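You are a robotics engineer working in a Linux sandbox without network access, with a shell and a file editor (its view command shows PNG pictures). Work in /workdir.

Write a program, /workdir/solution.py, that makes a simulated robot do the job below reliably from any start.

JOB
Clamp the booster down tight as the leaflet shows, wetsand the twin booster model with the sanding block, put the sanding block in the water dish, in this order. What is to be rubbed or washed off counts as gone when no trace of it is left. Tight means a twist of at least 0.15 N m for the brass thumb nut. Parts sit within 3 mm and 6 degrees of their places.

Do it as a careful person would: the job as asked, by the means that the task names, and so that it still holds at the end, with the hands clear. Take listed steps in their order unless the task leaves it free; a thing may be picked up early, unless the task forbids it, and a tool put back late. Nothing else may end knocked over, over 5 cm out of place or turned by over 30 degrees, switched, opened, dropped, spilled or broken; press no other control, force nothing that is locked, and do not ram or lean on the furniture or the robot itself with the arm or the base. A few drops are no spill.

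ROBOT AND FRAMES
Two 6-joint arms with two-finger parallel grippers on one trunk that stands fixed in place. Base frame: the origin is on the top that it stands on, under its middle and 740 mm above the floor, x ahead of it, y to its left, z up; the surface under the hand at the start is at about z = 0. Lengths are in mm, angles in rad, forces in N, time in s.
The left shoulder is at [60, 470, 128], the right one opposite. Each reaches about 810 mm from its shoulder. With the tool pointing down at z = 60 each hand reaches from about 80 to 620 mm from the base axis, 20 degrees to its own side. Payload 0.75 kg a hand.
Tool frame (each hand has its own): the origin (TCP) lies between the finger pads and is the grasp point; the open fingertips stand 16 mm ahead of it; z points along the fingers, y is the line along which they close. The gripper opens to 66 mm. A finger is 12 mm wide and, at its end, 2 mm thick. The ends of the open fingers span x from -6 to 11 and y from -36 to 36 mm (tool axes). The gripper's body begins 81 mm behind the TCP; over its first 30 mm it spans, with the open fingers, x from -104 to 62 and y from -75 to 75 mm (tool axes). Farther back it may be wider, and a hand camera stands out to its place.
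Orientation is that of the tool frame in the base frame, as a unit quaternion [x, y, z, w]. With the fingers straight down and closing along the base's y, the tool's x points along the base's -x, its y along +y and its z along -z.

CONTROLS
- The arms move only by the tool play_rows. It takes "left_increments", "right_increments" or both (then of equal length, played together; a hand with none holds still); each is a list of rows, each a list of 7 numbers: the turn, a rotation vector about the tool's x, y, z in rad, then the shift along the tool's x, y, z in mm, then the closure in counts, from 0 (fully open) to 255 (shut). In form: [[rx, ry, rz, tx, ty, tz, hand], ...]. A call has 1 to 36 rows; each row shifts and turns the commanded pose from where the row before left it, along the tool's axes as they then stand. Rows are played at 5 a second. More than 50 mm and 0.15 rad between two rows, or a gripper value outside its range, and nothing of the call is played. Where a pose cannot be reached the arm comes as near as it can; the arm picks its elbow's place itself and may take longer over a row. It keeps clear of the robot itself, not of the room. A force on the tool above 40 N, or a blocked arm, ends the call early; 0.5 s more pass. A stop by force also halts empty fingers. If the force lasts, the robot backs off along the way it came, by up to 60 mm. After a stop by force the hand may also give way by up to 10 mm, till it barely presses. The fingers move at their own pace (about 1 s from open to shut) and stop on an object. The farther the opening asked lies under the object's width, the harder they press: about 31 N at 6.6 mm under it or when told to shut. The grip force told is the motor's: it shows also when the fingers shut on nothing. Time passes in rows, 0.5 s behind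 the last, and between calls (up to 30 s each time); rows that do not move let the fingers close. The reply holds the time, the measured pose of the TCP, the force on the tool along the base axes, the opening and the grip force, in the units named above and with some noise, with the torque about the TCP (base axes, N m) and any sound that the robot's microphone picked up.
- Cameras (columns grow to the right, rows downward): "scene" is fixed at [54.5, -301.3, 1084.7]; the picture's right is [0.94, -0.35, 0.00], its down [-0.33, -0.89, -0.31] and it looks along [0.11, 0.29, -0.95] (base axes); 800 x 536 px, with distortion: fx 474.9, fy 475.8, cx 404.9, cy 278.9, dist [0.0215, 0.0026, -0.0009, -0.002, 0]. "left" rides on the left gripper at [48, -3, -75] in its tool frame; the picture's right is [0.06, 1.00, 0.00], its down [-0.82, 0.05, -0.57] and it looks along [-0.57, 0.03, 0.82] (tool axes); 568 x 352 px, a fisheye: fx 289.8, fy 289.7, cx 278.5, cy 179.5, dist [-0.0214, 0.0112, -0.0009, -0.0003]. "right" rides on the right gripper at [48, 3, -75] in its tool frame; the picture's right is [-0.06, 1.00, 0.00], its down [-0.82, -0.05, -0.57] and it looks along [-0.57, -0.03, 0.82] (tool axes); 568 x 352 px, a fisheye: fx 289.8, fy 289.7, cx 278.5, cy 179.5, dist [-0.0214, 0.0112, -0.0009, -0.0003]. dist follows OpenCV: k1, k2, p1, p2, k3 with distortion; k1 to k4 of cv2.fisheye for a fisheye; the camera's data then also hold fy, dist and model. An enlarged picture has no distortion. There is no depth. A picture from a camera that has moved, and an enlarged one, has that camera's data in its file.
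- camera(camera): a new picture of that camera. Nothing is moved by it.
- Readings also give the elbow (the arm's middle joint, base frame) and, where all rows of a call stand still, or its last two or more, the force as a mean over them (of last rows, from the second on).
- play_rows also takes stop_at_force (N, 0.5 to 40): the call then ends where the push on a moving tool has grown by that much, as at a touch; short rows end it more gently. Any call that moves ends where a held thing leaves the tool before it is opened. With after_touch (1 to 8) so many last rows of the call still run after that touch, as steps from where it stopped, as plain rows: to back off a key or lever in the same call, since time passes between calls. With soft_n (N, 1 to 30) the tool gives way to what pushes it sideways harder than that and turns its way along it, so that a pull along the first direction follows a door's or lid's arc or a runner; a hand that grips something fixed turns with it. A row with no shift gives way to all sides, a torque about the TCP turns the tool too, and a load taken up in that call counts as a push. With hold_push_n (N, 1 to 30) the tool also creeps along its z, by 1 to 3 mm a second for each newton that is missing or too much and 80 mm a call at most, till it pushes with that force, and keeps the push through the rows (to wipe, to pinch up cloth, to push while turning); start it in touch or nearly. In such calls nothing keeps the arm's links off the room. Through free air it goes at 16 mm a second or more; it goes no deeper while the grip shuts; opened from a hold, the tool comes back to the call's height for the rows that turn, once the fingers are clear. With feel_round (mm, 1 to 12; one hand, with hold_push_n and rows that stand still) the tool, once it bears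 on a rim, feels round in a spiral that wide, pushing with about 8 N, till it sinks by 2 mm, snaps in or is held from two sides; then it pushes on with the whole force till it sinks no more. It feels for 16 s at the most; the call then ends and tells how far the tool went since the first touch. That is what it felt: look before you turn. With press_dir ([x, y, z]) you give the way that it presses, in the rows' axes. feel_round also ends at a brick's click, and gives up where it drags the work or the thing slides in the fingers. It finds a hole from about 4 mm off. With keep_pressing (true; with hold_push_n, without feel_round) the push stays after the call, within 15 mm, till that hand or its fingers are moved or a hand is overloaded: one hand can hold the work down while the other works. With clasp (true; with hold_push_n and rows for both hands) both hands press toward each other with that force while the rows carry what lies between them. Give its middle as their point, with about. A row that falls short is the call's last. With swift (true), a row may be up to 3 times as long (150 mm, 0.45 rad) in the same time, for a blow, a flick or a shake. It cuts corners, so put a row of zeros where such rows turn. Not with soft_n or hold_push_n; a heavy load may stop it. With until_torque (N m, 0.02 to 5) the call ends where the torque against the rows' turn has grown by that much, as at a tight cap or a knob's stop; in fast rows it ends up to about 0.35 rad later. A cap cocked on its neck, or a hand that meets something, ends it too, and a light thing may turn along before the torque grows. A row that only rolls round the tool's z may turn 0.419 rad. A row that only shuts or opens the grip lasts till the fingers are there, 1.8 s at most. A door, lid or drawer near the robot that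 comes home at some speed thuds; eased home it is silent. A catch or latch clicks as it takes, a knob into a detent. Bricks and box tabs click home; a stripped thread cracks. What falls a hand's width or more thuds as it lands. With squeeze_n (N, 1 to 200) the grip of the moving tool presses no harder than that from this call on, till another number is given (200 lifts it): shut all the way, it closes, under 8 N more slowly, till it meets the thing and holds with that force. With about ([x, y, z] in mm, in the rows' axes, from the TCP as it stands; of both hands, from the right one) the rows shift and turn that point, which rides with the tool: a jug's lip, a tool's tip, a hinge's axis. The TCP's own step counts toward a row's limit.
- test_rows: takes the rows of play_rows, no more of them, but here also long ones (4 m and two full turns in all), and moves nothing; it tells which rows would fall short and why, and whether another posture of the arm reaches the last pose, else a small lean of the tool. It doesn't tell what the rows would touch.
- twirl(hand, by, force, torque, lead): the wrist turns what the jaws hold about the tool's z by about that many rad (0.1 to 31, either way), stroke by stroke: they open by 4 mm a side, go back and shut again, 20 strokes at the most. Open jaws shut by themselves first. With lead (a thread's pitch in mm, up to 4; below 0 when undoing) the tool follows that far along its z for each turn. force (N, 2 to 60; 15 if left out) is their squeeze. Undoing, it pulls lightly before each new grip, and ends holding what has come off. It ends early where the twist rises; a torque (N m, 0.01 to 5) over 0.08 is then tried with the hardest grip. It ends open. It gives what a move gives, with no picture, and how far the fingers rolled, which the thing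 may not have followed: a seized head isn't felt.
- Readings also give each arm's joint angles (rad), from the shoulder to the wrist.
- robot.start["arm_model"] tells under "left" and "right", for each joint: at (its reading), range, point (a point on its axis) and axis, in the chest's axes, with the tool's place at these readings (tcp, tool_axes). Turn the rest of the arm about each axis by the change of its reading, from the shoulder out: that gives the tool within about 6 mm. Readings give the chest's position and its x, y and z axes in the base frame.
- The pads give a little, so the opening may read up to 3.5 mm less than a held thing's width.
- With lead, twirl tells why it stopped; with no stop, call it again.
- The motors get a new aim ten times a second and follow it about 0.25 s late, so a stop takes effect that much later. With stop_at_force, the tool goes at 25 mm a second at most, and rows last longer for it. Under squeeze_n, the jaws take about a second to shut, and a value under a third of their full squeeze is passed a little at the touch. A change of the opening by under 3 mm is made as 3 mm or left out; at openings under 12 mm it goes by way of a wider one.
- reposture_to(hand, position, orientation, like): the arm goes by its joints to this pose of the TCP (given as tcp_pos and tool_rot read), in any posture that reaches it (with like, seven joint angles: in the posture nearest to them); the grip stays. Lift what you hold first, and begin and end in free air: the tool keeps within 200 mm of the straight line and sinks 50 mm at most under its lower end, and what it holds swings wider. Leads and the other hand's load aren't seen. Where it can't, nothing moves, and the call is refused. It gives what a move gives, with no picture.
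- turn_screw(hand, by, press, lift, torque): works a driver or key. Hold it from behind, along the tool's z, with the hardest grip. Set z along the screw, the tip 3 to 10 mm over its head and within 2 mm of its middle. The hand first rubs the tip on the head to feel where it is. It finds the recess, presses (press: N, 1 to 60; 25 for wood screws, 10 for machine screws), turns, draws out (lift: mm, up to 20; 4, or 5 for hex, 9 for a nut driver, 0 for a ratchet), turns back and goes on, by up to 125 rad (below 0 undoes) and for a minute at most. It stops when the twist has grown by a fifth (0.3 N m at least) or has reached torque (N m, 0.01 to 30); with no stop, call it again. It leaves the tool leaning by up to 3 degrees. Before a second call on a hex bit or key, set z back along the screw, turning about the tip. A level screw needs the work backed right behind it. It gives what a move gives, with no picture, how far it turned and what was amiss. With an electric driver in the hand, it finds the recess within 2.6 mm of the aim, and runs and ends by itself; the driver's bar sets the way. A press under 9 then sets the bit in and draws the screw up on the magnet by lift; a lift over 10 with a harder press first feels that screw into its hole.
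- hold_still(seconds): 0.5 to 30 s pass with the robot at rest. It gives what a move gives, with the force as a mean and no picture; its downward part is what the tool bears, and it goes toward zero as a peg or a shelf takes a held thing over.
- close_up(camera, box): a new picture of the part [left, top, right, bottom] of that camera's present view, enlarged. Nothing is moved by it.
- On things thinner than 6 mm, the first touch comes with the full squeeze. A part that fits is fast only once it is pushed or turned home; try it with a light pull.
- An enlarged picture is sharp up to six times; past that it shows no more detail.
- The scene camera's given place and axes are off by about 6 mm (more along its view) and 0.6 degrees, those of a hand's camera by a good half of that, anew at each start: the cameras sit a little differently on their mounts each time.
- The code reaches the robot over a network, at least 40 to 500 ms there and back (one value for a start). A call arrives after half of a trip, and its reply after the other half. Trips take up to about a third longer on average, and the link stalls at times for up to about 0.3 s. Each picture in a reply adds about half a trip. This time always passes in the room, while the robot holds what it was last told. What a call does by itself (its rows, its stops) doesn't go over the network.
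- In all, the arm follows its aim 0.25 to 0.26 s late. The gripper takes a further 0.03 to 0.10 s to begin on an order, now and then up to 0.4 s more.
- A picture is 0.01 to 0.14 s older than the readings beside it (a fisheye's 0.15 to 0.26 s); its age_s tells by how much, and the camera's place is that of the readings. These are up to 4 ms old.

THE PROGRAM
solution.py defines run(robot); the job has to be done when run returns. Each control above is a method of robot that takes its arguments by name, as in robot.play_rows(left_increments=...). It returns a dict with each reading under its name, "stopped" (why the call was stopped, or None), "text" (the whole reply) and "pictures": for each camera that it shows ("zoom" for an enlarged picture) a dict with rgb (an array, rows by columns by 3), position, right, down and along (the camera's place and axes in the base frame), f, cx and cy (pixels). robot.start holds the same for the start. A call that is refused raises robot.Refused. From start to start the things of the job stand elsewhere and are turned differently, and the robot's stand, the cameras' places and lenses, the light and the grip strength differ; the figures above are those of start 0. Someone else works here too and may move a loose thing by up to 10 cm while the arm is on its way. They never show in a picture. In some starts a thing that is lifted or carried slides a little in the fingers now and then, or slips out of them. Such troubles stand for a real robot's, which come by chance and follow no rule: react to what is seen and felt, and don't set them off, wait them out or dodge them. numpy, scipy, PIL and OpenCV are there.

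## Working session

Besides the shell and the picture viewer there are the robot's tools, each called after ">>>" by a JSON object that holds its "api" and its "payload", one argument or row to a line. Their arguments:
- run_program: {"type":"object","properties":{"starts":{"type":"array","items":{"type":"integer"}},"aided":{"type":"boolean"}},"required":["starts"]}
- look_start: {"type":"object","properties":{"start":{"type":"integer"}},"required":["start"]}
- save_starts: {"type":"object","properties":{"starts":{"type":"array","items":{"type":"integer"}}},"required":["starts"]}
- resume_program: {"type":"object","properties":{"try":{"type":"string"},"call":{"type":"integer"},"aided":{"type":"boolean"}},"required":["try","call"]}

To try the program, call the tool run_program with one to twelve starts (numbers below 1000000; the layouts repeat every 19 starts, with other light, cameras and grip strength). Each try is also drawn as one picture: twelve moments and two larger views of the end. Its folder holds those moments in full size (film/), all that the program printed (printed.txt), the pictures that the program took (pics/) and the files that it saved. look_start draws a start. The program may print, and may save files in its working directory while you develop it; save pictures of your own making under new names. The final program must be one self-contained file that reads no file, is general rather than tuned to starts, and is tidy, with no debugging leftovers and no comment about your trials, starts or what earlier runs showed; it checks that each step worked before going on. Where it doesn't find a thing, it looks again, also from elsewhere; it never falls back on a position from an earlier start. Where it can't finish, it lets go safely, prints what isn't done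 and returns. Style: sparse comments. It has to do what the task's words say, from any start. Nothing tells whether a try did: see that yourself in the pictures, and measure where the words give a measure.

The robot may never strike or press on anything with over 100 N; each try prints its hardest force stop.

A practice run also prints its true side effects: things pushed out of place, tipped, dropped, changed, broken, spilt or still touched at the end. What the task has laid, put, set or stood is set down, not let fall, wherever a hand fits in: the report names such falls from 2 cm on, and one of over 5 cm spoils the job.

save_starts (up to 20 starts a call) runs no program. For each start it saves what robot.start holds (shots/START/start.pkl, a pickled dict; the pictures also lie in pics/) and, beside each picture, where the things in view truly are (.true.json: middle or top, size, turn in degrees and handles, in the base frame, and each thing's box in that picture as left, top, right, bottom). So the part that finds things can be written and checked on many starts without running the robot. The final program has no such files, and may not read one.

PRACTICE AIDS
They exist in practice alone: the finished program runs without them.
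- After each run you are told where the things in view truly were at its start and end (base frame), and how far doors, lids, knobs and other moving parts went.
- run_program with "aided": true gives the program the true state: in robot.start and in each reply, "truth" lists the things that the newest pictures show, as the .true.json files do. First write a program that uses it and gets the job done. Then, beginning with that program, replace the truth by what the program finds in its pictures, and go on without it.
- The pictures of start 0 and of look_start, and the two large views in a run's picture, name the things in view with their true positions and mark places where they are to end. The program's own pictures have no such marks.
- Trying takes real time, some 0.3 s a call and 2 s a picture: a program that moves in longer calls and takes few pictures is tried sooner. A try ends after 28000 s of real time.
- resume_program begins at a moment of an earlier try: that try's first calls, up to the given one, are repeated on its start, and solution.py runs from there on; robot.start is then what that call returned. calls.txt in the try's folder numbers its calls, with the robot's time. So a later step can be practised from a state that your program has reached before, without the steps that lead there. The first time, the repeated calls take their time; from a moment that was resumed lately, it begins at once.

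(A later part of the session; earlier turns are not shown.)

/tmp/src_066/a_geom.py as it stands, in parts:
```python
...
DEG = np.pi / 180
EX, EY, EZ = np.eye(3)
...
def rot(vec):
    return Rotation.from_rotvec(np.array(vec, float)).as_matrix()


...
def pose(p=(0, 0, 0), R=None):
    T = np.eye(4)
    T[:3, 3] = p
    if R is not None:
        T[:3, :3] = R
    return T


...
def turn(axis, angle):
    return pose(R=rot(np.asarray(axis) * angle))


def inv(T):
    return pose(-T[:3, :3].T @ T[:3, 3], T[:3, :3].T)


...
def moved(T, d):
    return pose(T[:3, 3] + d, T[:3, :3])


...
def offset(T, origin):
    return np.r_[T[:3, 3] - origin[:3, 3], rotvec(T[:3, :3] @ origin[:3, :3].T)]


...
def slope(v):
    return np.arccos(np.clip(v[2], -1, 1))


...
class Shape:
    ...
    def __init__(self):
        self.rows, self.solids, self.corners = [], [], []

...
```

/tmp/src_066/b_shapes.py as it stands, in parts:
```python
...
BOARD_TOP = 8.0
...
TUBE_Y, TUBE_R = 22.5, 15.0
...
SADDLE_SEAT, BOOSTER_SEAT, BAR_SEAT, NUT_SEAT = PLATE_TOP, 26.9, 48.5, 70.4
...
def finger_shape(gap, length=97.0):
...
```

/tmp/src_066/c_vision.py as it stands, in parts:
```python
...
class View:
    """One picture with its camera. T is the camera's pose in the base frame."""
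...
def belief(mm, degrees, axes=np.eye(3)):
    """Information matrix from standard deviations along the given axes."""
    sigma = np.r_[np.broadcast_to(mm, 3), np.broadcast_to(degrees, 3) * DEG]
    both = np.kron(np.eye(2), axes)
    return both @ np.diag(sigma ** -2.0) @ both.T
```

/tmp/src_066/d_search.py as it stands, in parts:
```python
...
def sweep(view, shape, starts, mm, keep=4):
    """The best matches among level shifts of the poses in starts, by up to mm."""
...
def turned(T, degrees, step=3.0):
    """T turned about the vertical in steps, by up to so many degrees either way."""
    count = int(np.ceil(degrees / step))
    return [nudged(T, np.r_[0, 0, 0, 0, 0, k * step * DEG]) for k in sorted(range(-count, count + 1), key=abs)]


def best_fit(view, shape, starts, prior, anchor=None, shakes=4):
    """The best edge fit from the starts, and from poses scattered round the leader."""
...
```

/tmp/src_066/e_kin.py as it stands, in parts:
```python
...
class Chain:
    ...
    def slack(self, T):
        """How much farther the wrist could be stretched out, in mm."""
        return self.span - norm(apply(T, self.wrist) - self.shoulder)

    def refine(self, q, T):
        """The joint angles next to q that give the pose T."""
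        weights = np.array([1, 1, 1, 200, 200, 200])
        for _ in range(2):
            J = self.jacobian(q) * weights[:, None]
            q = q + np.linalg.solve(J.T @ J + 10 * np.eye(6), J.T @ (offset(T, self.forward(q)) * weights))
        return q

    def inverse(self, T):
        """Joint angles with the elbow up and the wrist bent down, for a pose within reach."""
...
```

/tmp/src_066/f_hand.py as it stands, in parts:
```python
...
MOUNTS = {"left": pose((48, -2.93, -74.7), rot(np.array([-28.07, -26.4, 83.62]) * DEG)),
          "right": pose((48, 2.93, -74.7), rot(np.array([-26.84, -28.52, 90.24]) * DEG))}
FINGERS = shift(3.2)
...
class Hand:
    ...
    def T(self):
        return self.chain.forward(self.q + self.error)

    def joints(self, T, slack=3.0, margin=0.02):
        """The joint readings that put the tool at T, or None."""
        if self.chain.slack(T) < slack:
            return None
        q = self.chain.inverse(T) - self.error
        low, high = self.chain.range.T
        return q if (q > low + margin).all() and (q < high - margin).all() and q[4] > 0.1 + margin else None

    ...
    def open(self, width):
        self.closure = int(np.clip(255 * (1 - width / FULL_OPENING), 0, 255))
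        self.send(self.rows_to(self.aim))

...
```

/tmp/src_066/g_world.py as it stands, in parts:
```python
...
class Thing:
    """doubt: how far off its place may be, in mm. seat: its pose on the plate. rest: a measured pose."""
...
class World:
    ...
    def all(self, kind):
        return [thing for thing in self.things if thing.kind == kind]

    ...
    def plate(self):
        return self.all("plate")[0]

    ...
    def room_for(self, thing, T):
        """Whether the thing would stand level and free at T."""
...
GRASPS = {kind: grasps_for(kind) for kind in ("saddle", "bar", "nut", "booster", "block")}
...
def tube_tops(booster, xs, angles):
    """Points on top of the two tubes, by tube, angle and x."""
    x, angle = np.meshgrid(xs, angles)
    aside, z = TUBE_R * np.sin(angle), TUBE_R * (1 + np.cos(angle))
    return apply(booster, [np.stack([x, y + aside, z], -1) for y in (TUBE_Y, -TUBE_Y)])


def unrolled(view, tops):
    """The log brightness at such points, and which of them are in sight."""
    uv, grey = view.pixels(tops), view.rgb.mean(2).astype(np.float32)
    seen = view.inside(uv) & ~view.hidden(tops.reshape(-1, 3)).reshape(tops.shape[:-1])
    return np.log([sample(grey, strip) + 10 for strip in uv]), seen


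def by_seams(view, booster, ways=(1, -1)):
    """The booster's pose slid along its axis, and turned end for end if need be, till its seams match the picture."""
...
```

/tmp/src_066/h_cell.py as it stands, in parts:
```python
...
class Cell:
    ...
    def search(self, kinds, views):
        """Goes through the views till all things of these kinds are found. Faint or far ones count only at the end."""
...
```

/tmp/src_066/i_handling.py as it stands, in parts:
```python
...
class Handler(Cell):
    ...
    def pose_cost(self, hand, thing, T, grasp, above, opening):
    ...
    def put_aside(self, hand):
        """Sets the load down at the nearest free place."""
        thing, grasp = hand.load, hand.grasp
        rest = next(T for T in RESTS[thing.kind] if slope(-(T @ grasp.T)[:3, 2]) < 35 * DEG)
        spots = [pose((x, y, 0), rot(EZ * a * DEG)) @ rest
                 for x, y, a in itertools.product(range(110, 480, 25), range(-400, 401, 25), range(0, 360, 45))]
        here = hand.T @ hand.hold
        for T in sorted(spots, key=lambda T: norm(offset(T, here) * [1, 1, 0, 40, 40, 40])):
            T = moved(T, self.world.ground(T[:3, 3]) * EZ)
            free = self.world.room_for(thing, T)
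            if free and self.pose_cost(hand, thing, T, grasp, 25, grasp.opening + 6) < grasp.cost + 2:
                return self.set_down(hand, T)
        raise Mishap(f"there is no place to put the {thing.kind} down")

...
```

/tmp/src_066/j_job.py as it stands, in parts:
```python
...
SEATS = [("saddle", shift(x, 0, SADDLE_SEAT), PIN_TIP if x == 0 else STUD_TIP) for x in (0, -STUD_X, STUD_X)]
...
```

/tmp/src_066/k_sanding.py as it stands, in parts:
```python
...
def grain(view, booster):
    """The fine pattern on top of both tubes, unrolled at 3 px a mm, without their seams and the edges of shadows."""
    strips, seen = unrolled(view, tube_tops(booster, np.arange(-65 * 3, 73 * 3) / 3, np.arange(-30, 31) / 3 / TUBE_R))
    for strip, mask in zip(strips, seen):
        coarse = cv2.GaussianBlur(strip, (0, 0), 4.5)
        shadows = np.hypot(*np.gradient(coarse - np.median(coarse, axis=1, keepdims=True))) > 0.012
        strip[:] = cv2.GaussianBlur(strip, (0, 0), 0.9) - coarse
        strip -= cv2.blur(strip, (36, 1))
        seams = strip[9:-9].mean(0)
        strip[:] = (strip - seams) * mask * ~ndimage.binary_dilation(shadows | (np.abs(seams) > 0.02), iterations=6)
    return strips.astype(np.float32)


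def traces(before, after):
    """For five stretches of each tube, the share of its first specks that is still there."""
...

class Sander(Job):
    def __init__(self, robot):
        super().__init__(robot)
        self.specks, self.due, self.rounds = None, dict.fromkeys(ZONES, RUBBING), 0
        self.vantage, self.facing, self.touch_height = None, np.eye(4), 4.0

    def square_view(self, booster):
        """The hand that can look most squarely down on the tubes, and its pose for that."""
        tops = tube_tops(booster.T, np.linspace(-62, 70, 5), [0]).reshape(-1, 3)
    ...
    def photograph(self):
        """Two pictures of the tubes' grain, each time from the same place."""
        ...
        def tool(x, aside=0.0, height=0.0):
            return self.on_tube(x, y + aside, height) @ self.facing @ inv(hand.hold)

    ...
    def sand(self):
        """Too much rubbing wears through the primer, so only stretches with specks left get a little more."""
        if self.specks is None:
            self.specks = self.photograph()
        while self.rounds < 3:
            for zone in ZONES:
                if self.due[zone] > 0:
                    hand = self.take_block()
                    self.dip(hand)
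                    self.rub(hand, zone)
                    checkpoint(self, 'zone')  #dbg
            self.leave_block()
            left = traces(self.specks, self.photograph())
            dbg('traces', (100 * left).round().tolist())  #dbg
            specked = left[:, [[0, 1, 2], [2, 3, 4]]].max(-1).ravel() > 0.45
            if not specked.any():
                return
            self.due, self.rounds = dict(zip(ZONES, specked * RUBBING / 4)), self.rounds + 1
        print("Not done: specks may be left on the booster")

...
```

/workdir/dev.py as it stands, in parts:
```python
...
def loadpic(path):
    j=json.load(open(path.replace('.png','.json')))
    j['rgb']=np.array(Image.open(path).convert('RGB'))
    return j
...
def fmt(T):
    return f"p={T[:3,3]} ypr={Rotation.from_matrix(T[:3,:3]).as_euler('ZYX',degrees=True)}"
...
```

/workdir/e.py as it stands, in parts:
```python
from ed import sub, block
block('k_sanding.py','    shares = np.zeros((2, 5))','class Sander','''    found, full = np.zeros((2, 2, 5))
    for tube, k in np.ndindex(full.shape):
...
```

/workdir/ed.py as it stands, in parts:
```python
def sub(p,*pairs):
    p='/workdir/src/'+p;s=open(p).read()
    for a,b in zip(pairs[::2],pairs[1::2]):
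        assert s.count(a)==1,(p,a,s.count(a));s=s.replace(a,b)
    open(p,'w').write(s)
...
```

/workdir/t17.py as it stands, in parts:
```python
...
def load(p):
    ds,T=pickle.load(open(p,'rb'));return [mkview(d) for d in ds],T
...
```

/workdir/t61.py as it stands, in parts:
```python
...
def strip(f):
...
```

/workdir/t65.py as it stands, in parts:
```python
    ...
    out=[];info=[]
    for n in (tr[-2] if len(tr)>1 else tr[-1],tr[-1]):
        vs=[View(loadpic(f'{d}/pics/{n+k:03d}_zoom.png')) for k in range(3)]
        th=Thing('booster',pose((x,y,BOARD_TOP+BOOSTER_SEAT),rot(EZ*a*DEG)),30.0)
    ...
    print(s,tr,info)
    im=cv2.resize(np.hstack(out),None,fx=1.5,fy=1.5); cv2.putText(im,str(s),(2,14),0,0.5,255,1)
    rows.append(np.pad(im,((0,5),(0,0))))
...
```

View /workdir/runs/066_start450/film.png

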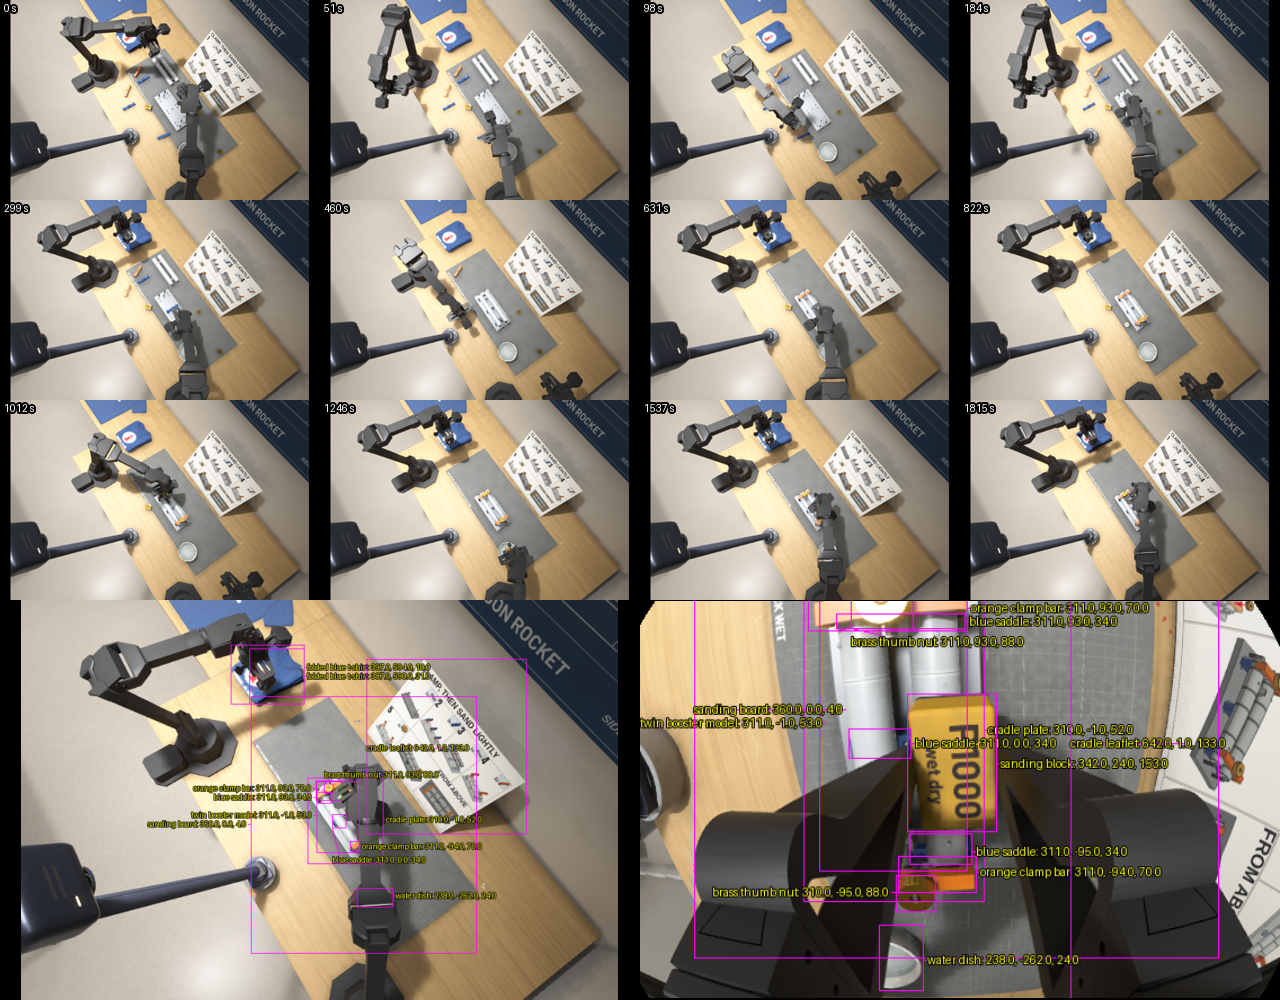

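```bash
cd /workdir && ls runs/066_start450/pics | sort -n | tail -4; cat > t73.py <<'E'
"""Offline: start 450's last hold, and where put_aside would go."""
from dev import *
import types,glob
G=Sander.__init__.__globals__; G['dbg']=lambda *a:None
job=Sander(types.SimpleNamespace(start=pickle.load(open('shots/203/start.pkl','rb'))))
w=job.world; w.board=Thing('board',pose((360,0,0),rot(EZ*-90*DEG)))
w.things=[Thing('plate',pose((310,-1,8),rot(EZ*-90*DEG)),3.0),Thing('dish',pose((238,-262,8)),3.0)]
for kind,seat,_ in SEATS:
    t=Thing(kind,w.plate.T@seat,3.0); t.seat=seat; w.things.append(t)
block=Thing('block',np.eye(4),3.0); w.things.append(block)
f=sorted(glob.glob('runs/066_start450/pics/*_zoom.png'),key=lambda f:int(os.path.basename(f).split('_')[0]))[-1]
v=View(loadpic(f)); hand=job.hands[1]; tool=v.T@inv(MOUNTS['right']); hand.q=hand.chain.refine(hand.chain.inverse(tool),tool); hand.gap=28
print('tool',fmt(tool),'lean',slope(-tool[:3,2])/DEG,'slack',hand.chain.slack(tool))
v.blockers=[(finger_shape(28),tool@FINGERS,1.0)]
gs=[g for g in GRASPS['block'] if g.upright]
for g in gs[:7]:
    fit=best_fit(v,block.shape,sweep(v,block.shape,[tool@inv(g.T)],10),belief(6,8))
    print(g.pitch,round(fit.score,2),(offset(inv(tool)@fit.T,inv(g.T))*[1,1,1,57,57,57]).round(1))
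hand.load=block
for g in gs[:7]:
  for extra in (-15,15):
    hand.grasp=g; hand.hold=turn(EY,extra*DEG)@inv(g.T)
    job.set_down=lambda hand,T: print('pitch',g.pitch,'slid',extra,'spot',T[:3,3],'reachable as held:',hand.joints(moved(T@inv(hand.hold),22*EZ)) is not None, 'slack %.0f'%hand.chain.slack(moved(T@inv(hand.hold),22*EZ)))
    job.put_aside(hand)
E
timeout 500 python t73.py; python - <<'E'
s=open('t65.py').read()
s=s.replace('ENDS={','ENDS={451:(268,-63,30),452:(296,-72,90),453:(286,-68,167),454:(311,-53,90),455:(310,-51,90),456:(320,-134,0),457:(272,-153,-179),458:(260,-1,90),459:(312,-121,8),460:(250,-13,-157),461:(294,-63,90),')
open('t65.py','w').write(s)
E
sed 's/for n in (tr\[-2\] if len(tr)>1 else tr\[-1\],tr\[-1\]):/for n in tr:/; s/np.hstack(out)/np.vstack([np.pad(o,((0,4),(0,0))) for o in out])/; s/fx=1.5,fy=1.5/fx=2,fy=2/' t65.py > t65b.py; timeout 300 python t65b.py 066 453
```

```text
878_zoom.json
878_zoom.png
932_zoom.json
932_zoom.png
tool p=[335.7  21.2 126.1] ypr=[ 91.4  -6.6 179.8] lean 6.6419387419696 slack 28.18821257678519
0 0.51 [ -1.2   5.3   0.3  -6.3 -20.3  -3.9]
10 0.5 [-4.1  2.   1.4  2.4  2.8 -0. ]
-10 0.5 [ -8.9   2.    1.4   2.4 -16.8  -0.4]
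20 0.53 [-4.6 -4.9  1.9 19.2 -0.6  4.8]
-20 0.46 [ -3.1  -1.8   1.   -0.1 -29.2   0.3]
32 0.45 [-0.1 -6.4 -0.3 11.5 13.3  4.5]
-32 0.5 [-8.7  0.6  5.1  6.  -2.8  2.2]
pitch 0 slid -15 spot [410. -25.   8.] reachable as held: True slack 68
pitch 0 slid 15 spot [410. -25.   8.] reachable as held: False slack -11
pitch 10 slid -15 spot [410.  25.   8.] reachable as held: True slack 60
pitch 10 slid 15 spot [410.  25.   8.] reachable as held: False slack -23
pitch -10 slid -15 spot [410. -25.   8.] reachable as held: True slack 28
pitch -10 slid 15 spot [410. -25.   8.] reachable as held: True slack 14
pitch 20 slid -15 spot [410.   0.   8.] reachable as held: True slack 18
pitch 20 slid 15 spot [410.   0.   8.] reachable as held: True slack 10
pitch -20 slid -15 spot [410.   0.   8.] reachable as held: True slack 17
pitch -20 slid 15 spot [410.   0.   8.] reachable as held: True slack 73
pitch 32 slid -15 spot [435.  25.   8.] reachable as held: True slack 96
pitch 32 slid 15 spot [435.  25.   8.] reachable as held: True slack 25
pitch -32 slid -15 spot [410.   0.   8.] reachable as held: True slack 14
pitch -32 slid 15 spot [410.   0.   8.] reachable as held: True slack 19
[0] seams 1 2.6 7.1 next 0.5
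[0] seams 1 2.8 9.4 next 2.2
[0] seams 1 2.8 9.3 next 2.0
[0] seams 1 -0.8 12.9 next 4.4
453 [619, 889, 968, 1071] [(619, np.float64(0.49)), (889, np.float64(0.48)), (968, np.float64(0.47)), (1071, np.float64(0.48))]
```

View /workdir/v/m.png

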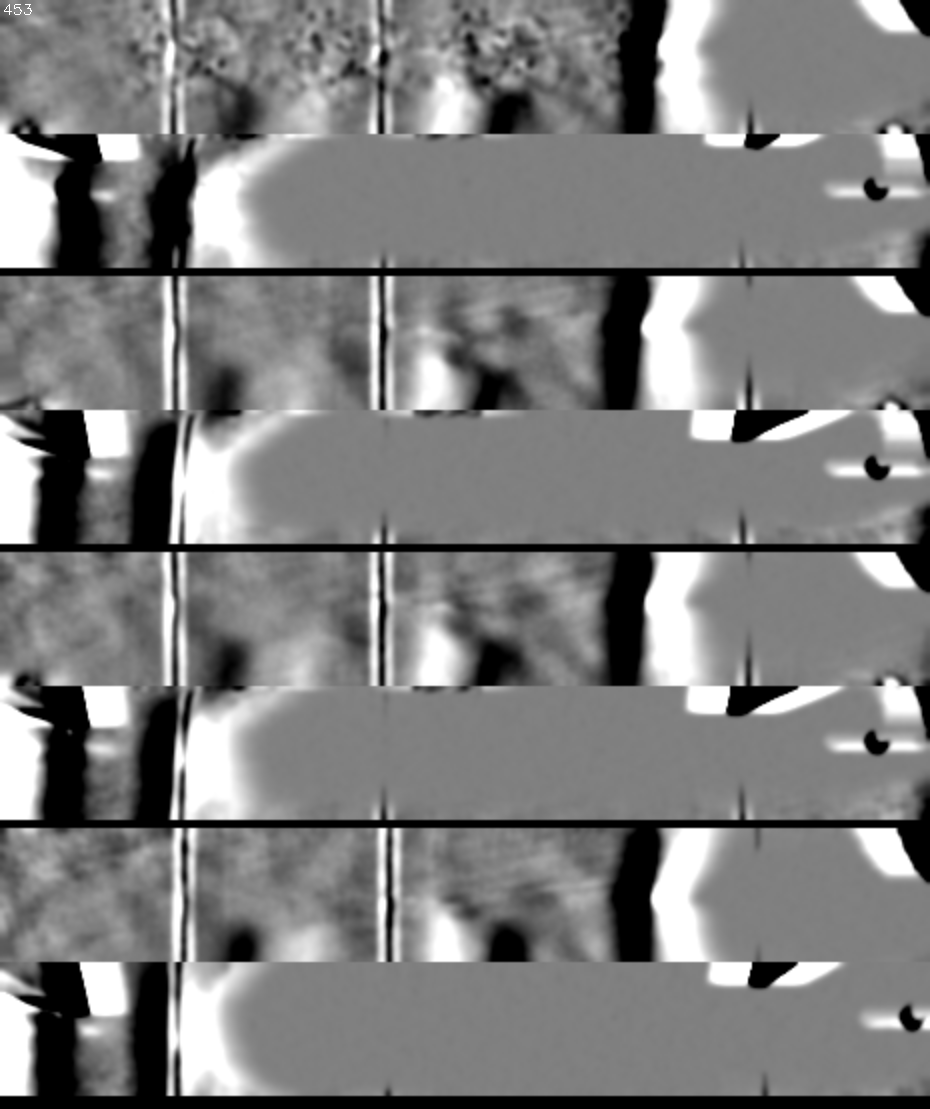

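```bash
cd /workdir && cat > t74.py <<'E'
"""Offline: cache the photographs' views and booster fits."""
from dev import *
import sys,glob,re
ENDS=eval(re.search(r'ENDS=(.*)',open('t65.py').read())[1])
for item in sys.argv[1:]:
    r,s=item.split(':'); s=int(s); d=f'runs/{r}_start{s}'
    ns=sorted(int(os.path.basename(f).split('_')[0]) for f in glob.glob(d+'/pics/*_zoom.png'))
    tr=[n for n in ns if n+1 in ns and n+2 in ns and n-1 not in ns and n+3 not in ns and n>450]
    x,y,a=ENDS[s]; out=[]
    for n in tr:
        vs=[View(loadpic(f'{d}/pics/{n+k:03d}_zoom.png')) for k in range(3)]
        th=Thing('booster',pose((x,y,BOARD_TOP+BOOSTER_SEAT),rot(EZ*a*DEG)),30.0)
        fit=max((best_fit(vs[0],th.shape,sweep(vs[0],th.shape,turned(moved(th.T,dz*EZ),8,2),30),belief((10,10,8),(5,5,6))) for dz in (0,-8,8)),key=lambda f:f.score)
        out.append((d,n,by_seams(vs[0],fit.T)))
    pickle.dump(out,open(f'/tmp/ph_{s}.pkl','wb')); print(s,tr,flush=True)
E
(timeout 250 python t74.py 066:451 066:452 066:453 066:454 066:455 | grep -v seams) & (timeout 250 python t74.py 066:456 066:457 066:458 066:459 066:460 066:461 | grep -v seams); wait
cat > t75.py <<'E'
from dev import *
import sys
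G=Sander.__init__.__globals__; G['dbg']=lambda *a:None
rows=[]
for s in sys.argv[1:]:
    ph=pickle.load(open(f'/tmp/ph_{s}.pkl','rb')); gs=[]; ims=[]
    for d,n,T in ph:
        vs=[View(loadpic(f'{d}/pics/{n+k:03d}_zoom.png')) for k in (1,2)]
        gs.append(np.array([grain(v,T) for v in vs]))
        g=np.mean([unrolled(v,tube_tops(T,np.arange(-70*3,75*3)/3,np.arange(-27,28)/3/TUBE_R))[0] for v in vs],0)
        ims.append(np.clip(128+np.vstack([cv2.GaussianBlur(q,(0,0),1.2)-cv2.blur(cv2.GaussianBlur(q,(0,0),1.2),(45,1)) for q in g])*1800,0,255).astype(np.uint8))
    print(s,'clipped %.2f'%(g>np.log(260)).mean(),'max %.0f'%(np.exp(g.max())-10),'self',(100*traces(gs[0],gs[0])).round().astype(int).ravel())
    for g in gs[1:]: print('      left',(100*traces(gs[0],g)).round().astype(int).ravel())
    im=cv2.resize(np.hstack([ims[0],ims[-1]]),None,fx=1.3,fy=1.1); cv2.putText(im,s,(2,14),0,0.5,255,1); rows.append(np.pad(im,((0,5),(0,0))))
cv2.imwrite('v/m.png',np.vstack(rows))
E
python t75.py 451 452 453 454 455 456 457 458 459 460 461
```

```text
451 [582, 858]
452 [648, 921]
453 [619, 889, 968, 1071]
454 [652, 949]
455 [716, 1016]
456 [707, 975]
457 [765, 1031]
458 [715, 1000]
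459 [651, 927]
460 [635, 936]
461 [611, 886]
451 clipped 0.00 max 227 self [103 102 103 102 103 104 106   8 102 103]
      left [ 7  4  4  5  7 17 10  0 15 28]
452 clipped 0.06 max 255 self [104 102 103 110 107 103 102  22 106 110]
      left [ 6  3  3  6 10  9 10  7 12 27]
453 clipped 0.52 max 255 self [102 102 104 108  11 118  25   3   3 126]
      left [  5   6  12  28  15  33  22   1   2 120]
      left [  7   8  10  28  13  31  14   1   2 117]
      left [ 5  4  5 23  2 25 18  0  2 23]
454 clipped 0.00 max 226 self [102 101 101 101 103 102 102   8 101 101]
      left [ 4  2  3  3 11  7  5  7  8 23]
455 clipped 0.00 max 232 self [ 88 102 102 102 102 101 102 102 101 102]
      left [ 9  3  3  4  7  7  5  5  9 12]
456 clipped 0.02 max 255 self [109 107 104 103 104 106 108 104 104  82]
      left [ 9  4  4  2  9 12  8  4  6  8]
457 clipped 0.02 max 253 self [ 56 105 109 109 108 153 106 109 111 112]
      left [25  5  5  8  7 13 19  5 11 13]
458 clipped 0.00 max 253 self [115 108  16 110 118 106 107 110 106 102]
      left [17 13  4 12  8 18 11 11 36 29]
459 clipped 0.00 max 244 self [106 105 104  36 103 103 103 105 110 109]
      left [ 6  4  8  3 10 18  5  6 18 53]
460 clipped 0.29 max 255 self [103 103 102 102 102 105 104 103 103 104]
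      left [ 4  5  4  2  3 14  6  4  2  7]
461 clipped 0.05 max 254 self [103 104 106 111 106 104 104 105 105 106]
      left [ 6  3  4  6  8  8  7  7 15 27]
```

View /workdir/v/m.png

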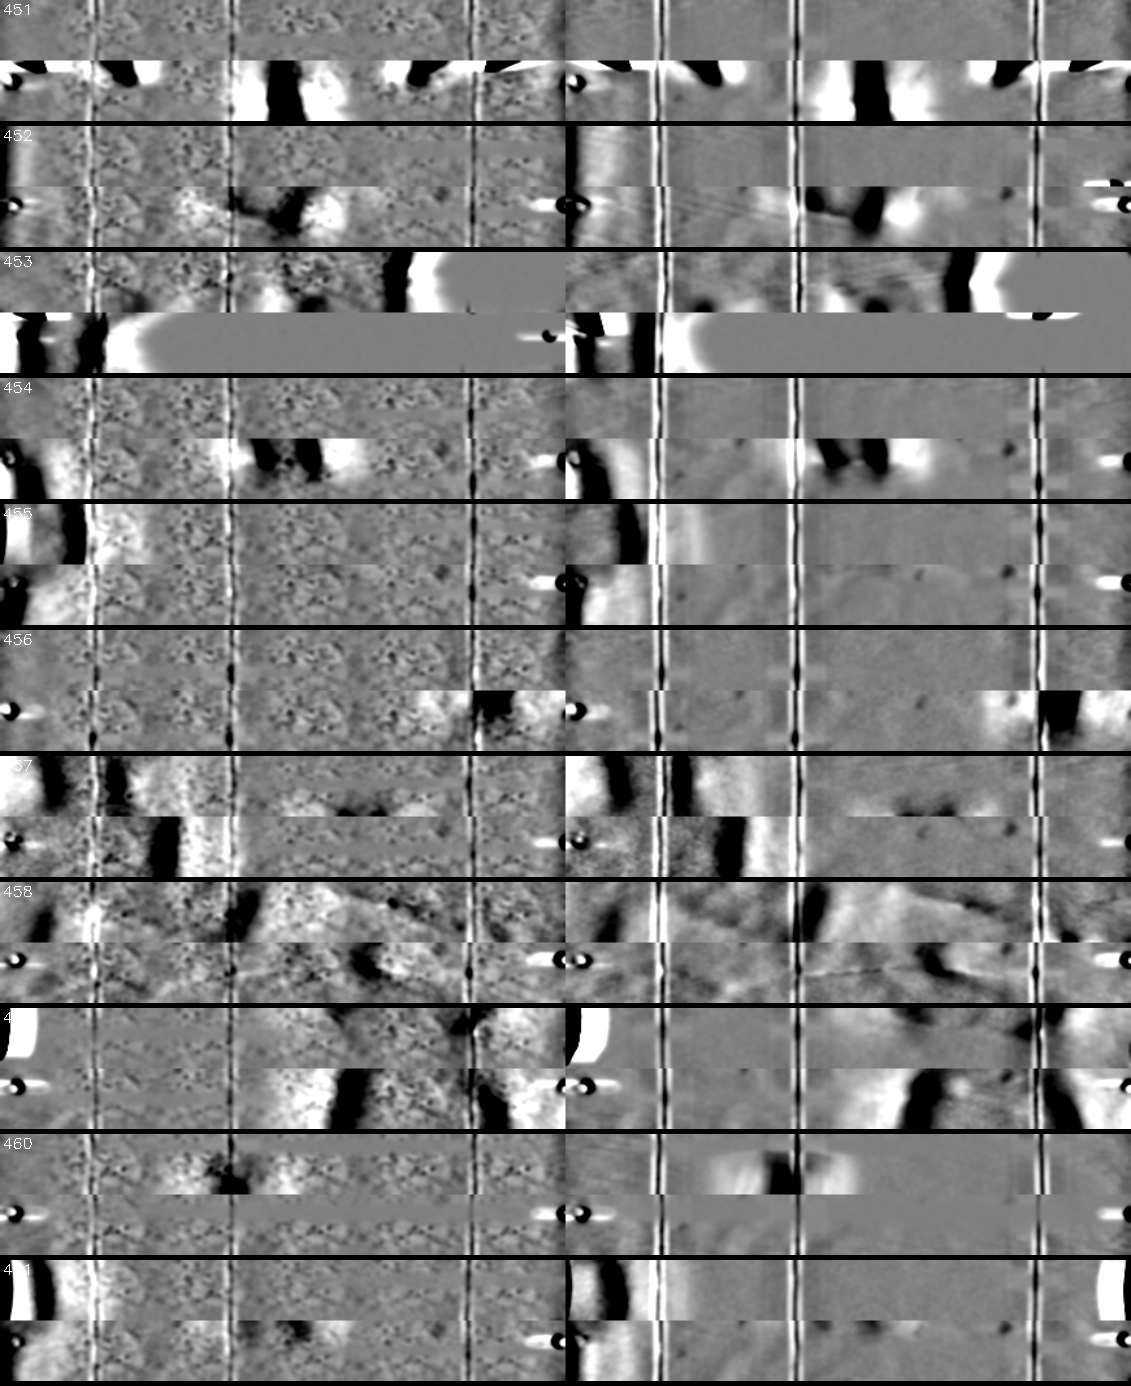

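```bash
cd /workdir && python - <<'E'
from ed import sub, block
sub('k_sanding.py','without their seams and the edges of shadows."""','without seams, glare and the edges of shadows."""',
'''        shadows = np.hypot(*np.gradient(coarse - np.median(coarse, axis=1, keepdims=True))) > 0.012
''','''        shadows = np.hypot(*np.gradient(coarse - np.median(coarse, axis=1, keepdims=True))) > 0.012
        glare = strip > np.log(262)
''','''        strip[:] = (strip - seams) * mask * ~ndimage.binary_dilation(shadows | (np.abs(seams) > 0.02), iterations=6)
''','''        unclear = ndimage.binary_dilation(shadows | glare | (np.abs(seams) > 0.02), iterations=6)
        strip[:] = (strip - seams) * mask * ~unclear
''')
sub('i_handling.py','''            free = self.world.room_for(thing, T)
            if free and self.pose_cost(hand, thing, T, grasp, 25, grasp.opening + 6) < grasp.cost + 2:
''','''            free = self.world.room_for(thing, T)
            reached = free and all(hand.joints(moved(T @ inv(hand.hold), h * EZ), 20, 0.2) is not None for h in (0, 25))
            if reached and self.pose_cost(hand, thing, T, grasp, 25, grasp.opening + 6) < grasp.cost + 2:
''')
E
python t75.py 452 453 456 457 460 461; timeout 300 python t73.py | tail -14
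```

```text
452 clipped 0.06 max 255 self [104 102 118  90  86 103 102  27 114 123]
      left [ 6  3  4  4 10  9 10  9 15 35]
453 clipped 0.52 max 255 self [102 102 104 106   0 113   0   0   0   0]
      left [ 5  6 12  5  0 30  0  0  0  0]
      left [ 7  8 10 12  0 31  0  0  0  0]
      left [ 5  4  5  9  0 25  0  0  0  0]
456 clipped 0.02 max 255 self [119 120 115 104 104 116 114 108 104  93]
      left [ 8  3  5  2  9  9 10  4  6  9]
457 clipped 0.02 max 253 self [ 82 109 116 117 117 153 154 122 119 131]
      left [36  5  6  9 10 13 27  8 15 21]
460 clipped 0.29 max 255 self [105 112 105 105 106 109 107 108 108 116]
      left [ 3  5  3  2  3 12  5  5  2 10]
461 clipped 0.05 max 254 self [103 104 106 111 106 104 104 105 105 106]
      left [ 6  3  3  5  8  8  7  6 14 18]
pitch 0 slid -15 spot [410. -25.   8.] reachable as held: True slack 68
pitch 0 slid 15 spot [410. -25.   8.] reachable as held: True slack 55
pitch 10 slid -15 spot [410.  25.   8.] reachable as held: True slack 60
pitch 10 slid 15 spot [410. -25.   8.] reachable as held: True slack 24
pitch -10 slid -15 spot [410. -25.   8.] reachable as held: True slack 28
pitch -10 slid 15 spot [410.   0.   8.] reachable as held: True slack 55
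pitch 20 slid -15 spot [410. -25.   8.] reachable as held: True slack 121
pitch 20 slid 15 spot [410. -25.   8.] reachable as held: True slack 45
pitch -20 slid -15 spot [435. -50.   8.] reachable as held: True slack 27
pitch -20 slid 15 spot [410.   0.   8.] reachable as held: True slack 73
pitch 32 slid -15 spot [435.  25.   8.] reachable as held: True slack 96
pitch 32 slid 15 spot [435.  25.   8.] reachable as held: True slack 25
pitch -32 slid -15 spot [410. -25.   8.] reachable as held: True slack 31
pitch -32 slid 15 spot [410. -25.   8.] reachable as held: True slack 34
```

```bash
cd /workdir && python - <<'E'
from ed import sub, block
sub('k_sanding.py','glare = strip > np.log(262)','glare = ndimage.binary_opening(strip > np.log(262), iterations=8)',
'''class Sander(Job):''','''def specked_zones(before, after):
    left = traces(before, after)
    dbg('traces', (100 * left).round().tolist())  #dbg
    return left[:, [[0, 1, 2], [2, 3, 4]]].max(-1).ravel() > 0.45


class Sander(Job):''','''            self.specks = self.photograph()
''','''            self.specks = self.photograph()
            if not specked_zones(self.specks, self.specks).all():
                print("sanding: a part of the booster cannot be checked in this light")
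''','''            left = traces(self.specks, self.photograph())
            dbg('traces', (100 * left).round().tolist())  #dbg
            specked = left[:, [[0, 1, 2], [2, 3, 4]]].max(-1).ravel() > 0.45
''','''            specked = specked_zones(self.specks, self.photograph())
''')
sub('i_handling.py','h * EZ), 20, 0.2) is not None for h in (0, 25))','h * EZ), 12, 0.1) is not None for h in (0, 25))')
E
python t75.py 452 453 457 460; timeout 300 python t73.py | tail -14 | grep -c True; python build.py final && python lint.py; cp solution.py /tmp/final_067.py; cp solution.py final_067.txt; rm -rf /tmp/src_067; cp -r src /tmp/src_067; diff /tmp/final_066.py solution.py
```

```text
452 clipped 0.06 max 255 self [104 102 103 103 122 103 102  24 106 110]
      left [ 6  3  3  5 14  9 10  8 12 27]
453 clipped 0.52 max 255 self [102 102 104 106   0 113   0   0   0   0]
      left [ 5  6 12  5  0 30  0  0  0  0]
      left [ 7  8 10 12  0 31  0  0  0  0]
      left [ 5  4  5  9  0 25  0  0  0  0]
457 clipped 0.02 max 253 self [ 56 105 109 109 108 153 106 109 111 112]
      left [25  5  5  8  7 13 19  5 11 13]
460 clipped 0.29 max 255 self [103 103 102 102 102 105 106 113 112 112]
      left [ 4  5  3  2  3 14  5  5  2  8]
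14
2264 lines
unused def run
undefined set()
long []
blank [] []
dbg []
1793c1793,1794
<             if free and self.pose_cost(hand, thing, T, grasp, 25, grasp.opening + 6) < grasp.cost + 2:
---
>             reached = free and all(hand.joints(moved(T @ inv(hand.hold), h * EZ), 12, 0.1) is not None for h in (0, 25))
>             if reached and self.pose_cost(hand, thing, T, grasp, 25, grasp.opening + 6) < grasp.cost + 2:
2048c2049
<     """The fine pattern on top of both tubes, unrolled at 3 px a mm, without their seams and the edges of shadows."""
---
>     """The fine pattern on top of both tubes, unrolled at 3 px a mm, without seams, glare and the edges of shadows."""
2052a2054
>         glare = ndimage.binary_opening(strip > np.log(262), iterations=8)
2056c2058,2059
<         strip[:] = (strip - seams) * mask * ~ndimage.binary_dilation(shadows | (np.abs(seams) > 0.02), iterations=6)
---
>         unclear = ndimage.binary_dilation(shadows | glare | (np.abs(seams) > 0.02), iterations=6)
>         strip[:] = (strip - seams) * mask * ~unclear
2069a2073,2077
> def specked_zones(before, after):
>     left = traces(before, after)
>     return left[:, [[0, 1, 2], [2, 3, 4]]].max(-1).ravel() > 0.45
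> 
> 
2193a2202,2203
>             if not specked_zones(self.specks, self.specks).all():
>                 print("sanding: a part of the booster cannot be checked in this light")
2201,2202c2211
<             left = traces(self.specks, self.photograph())
<             specked = left[:, [[0, 1, 2], [2, 3, 4]]].max(-1).ravel() > 0.45
---
>             specked = specked_zones(self.specks, self.photograph())
```

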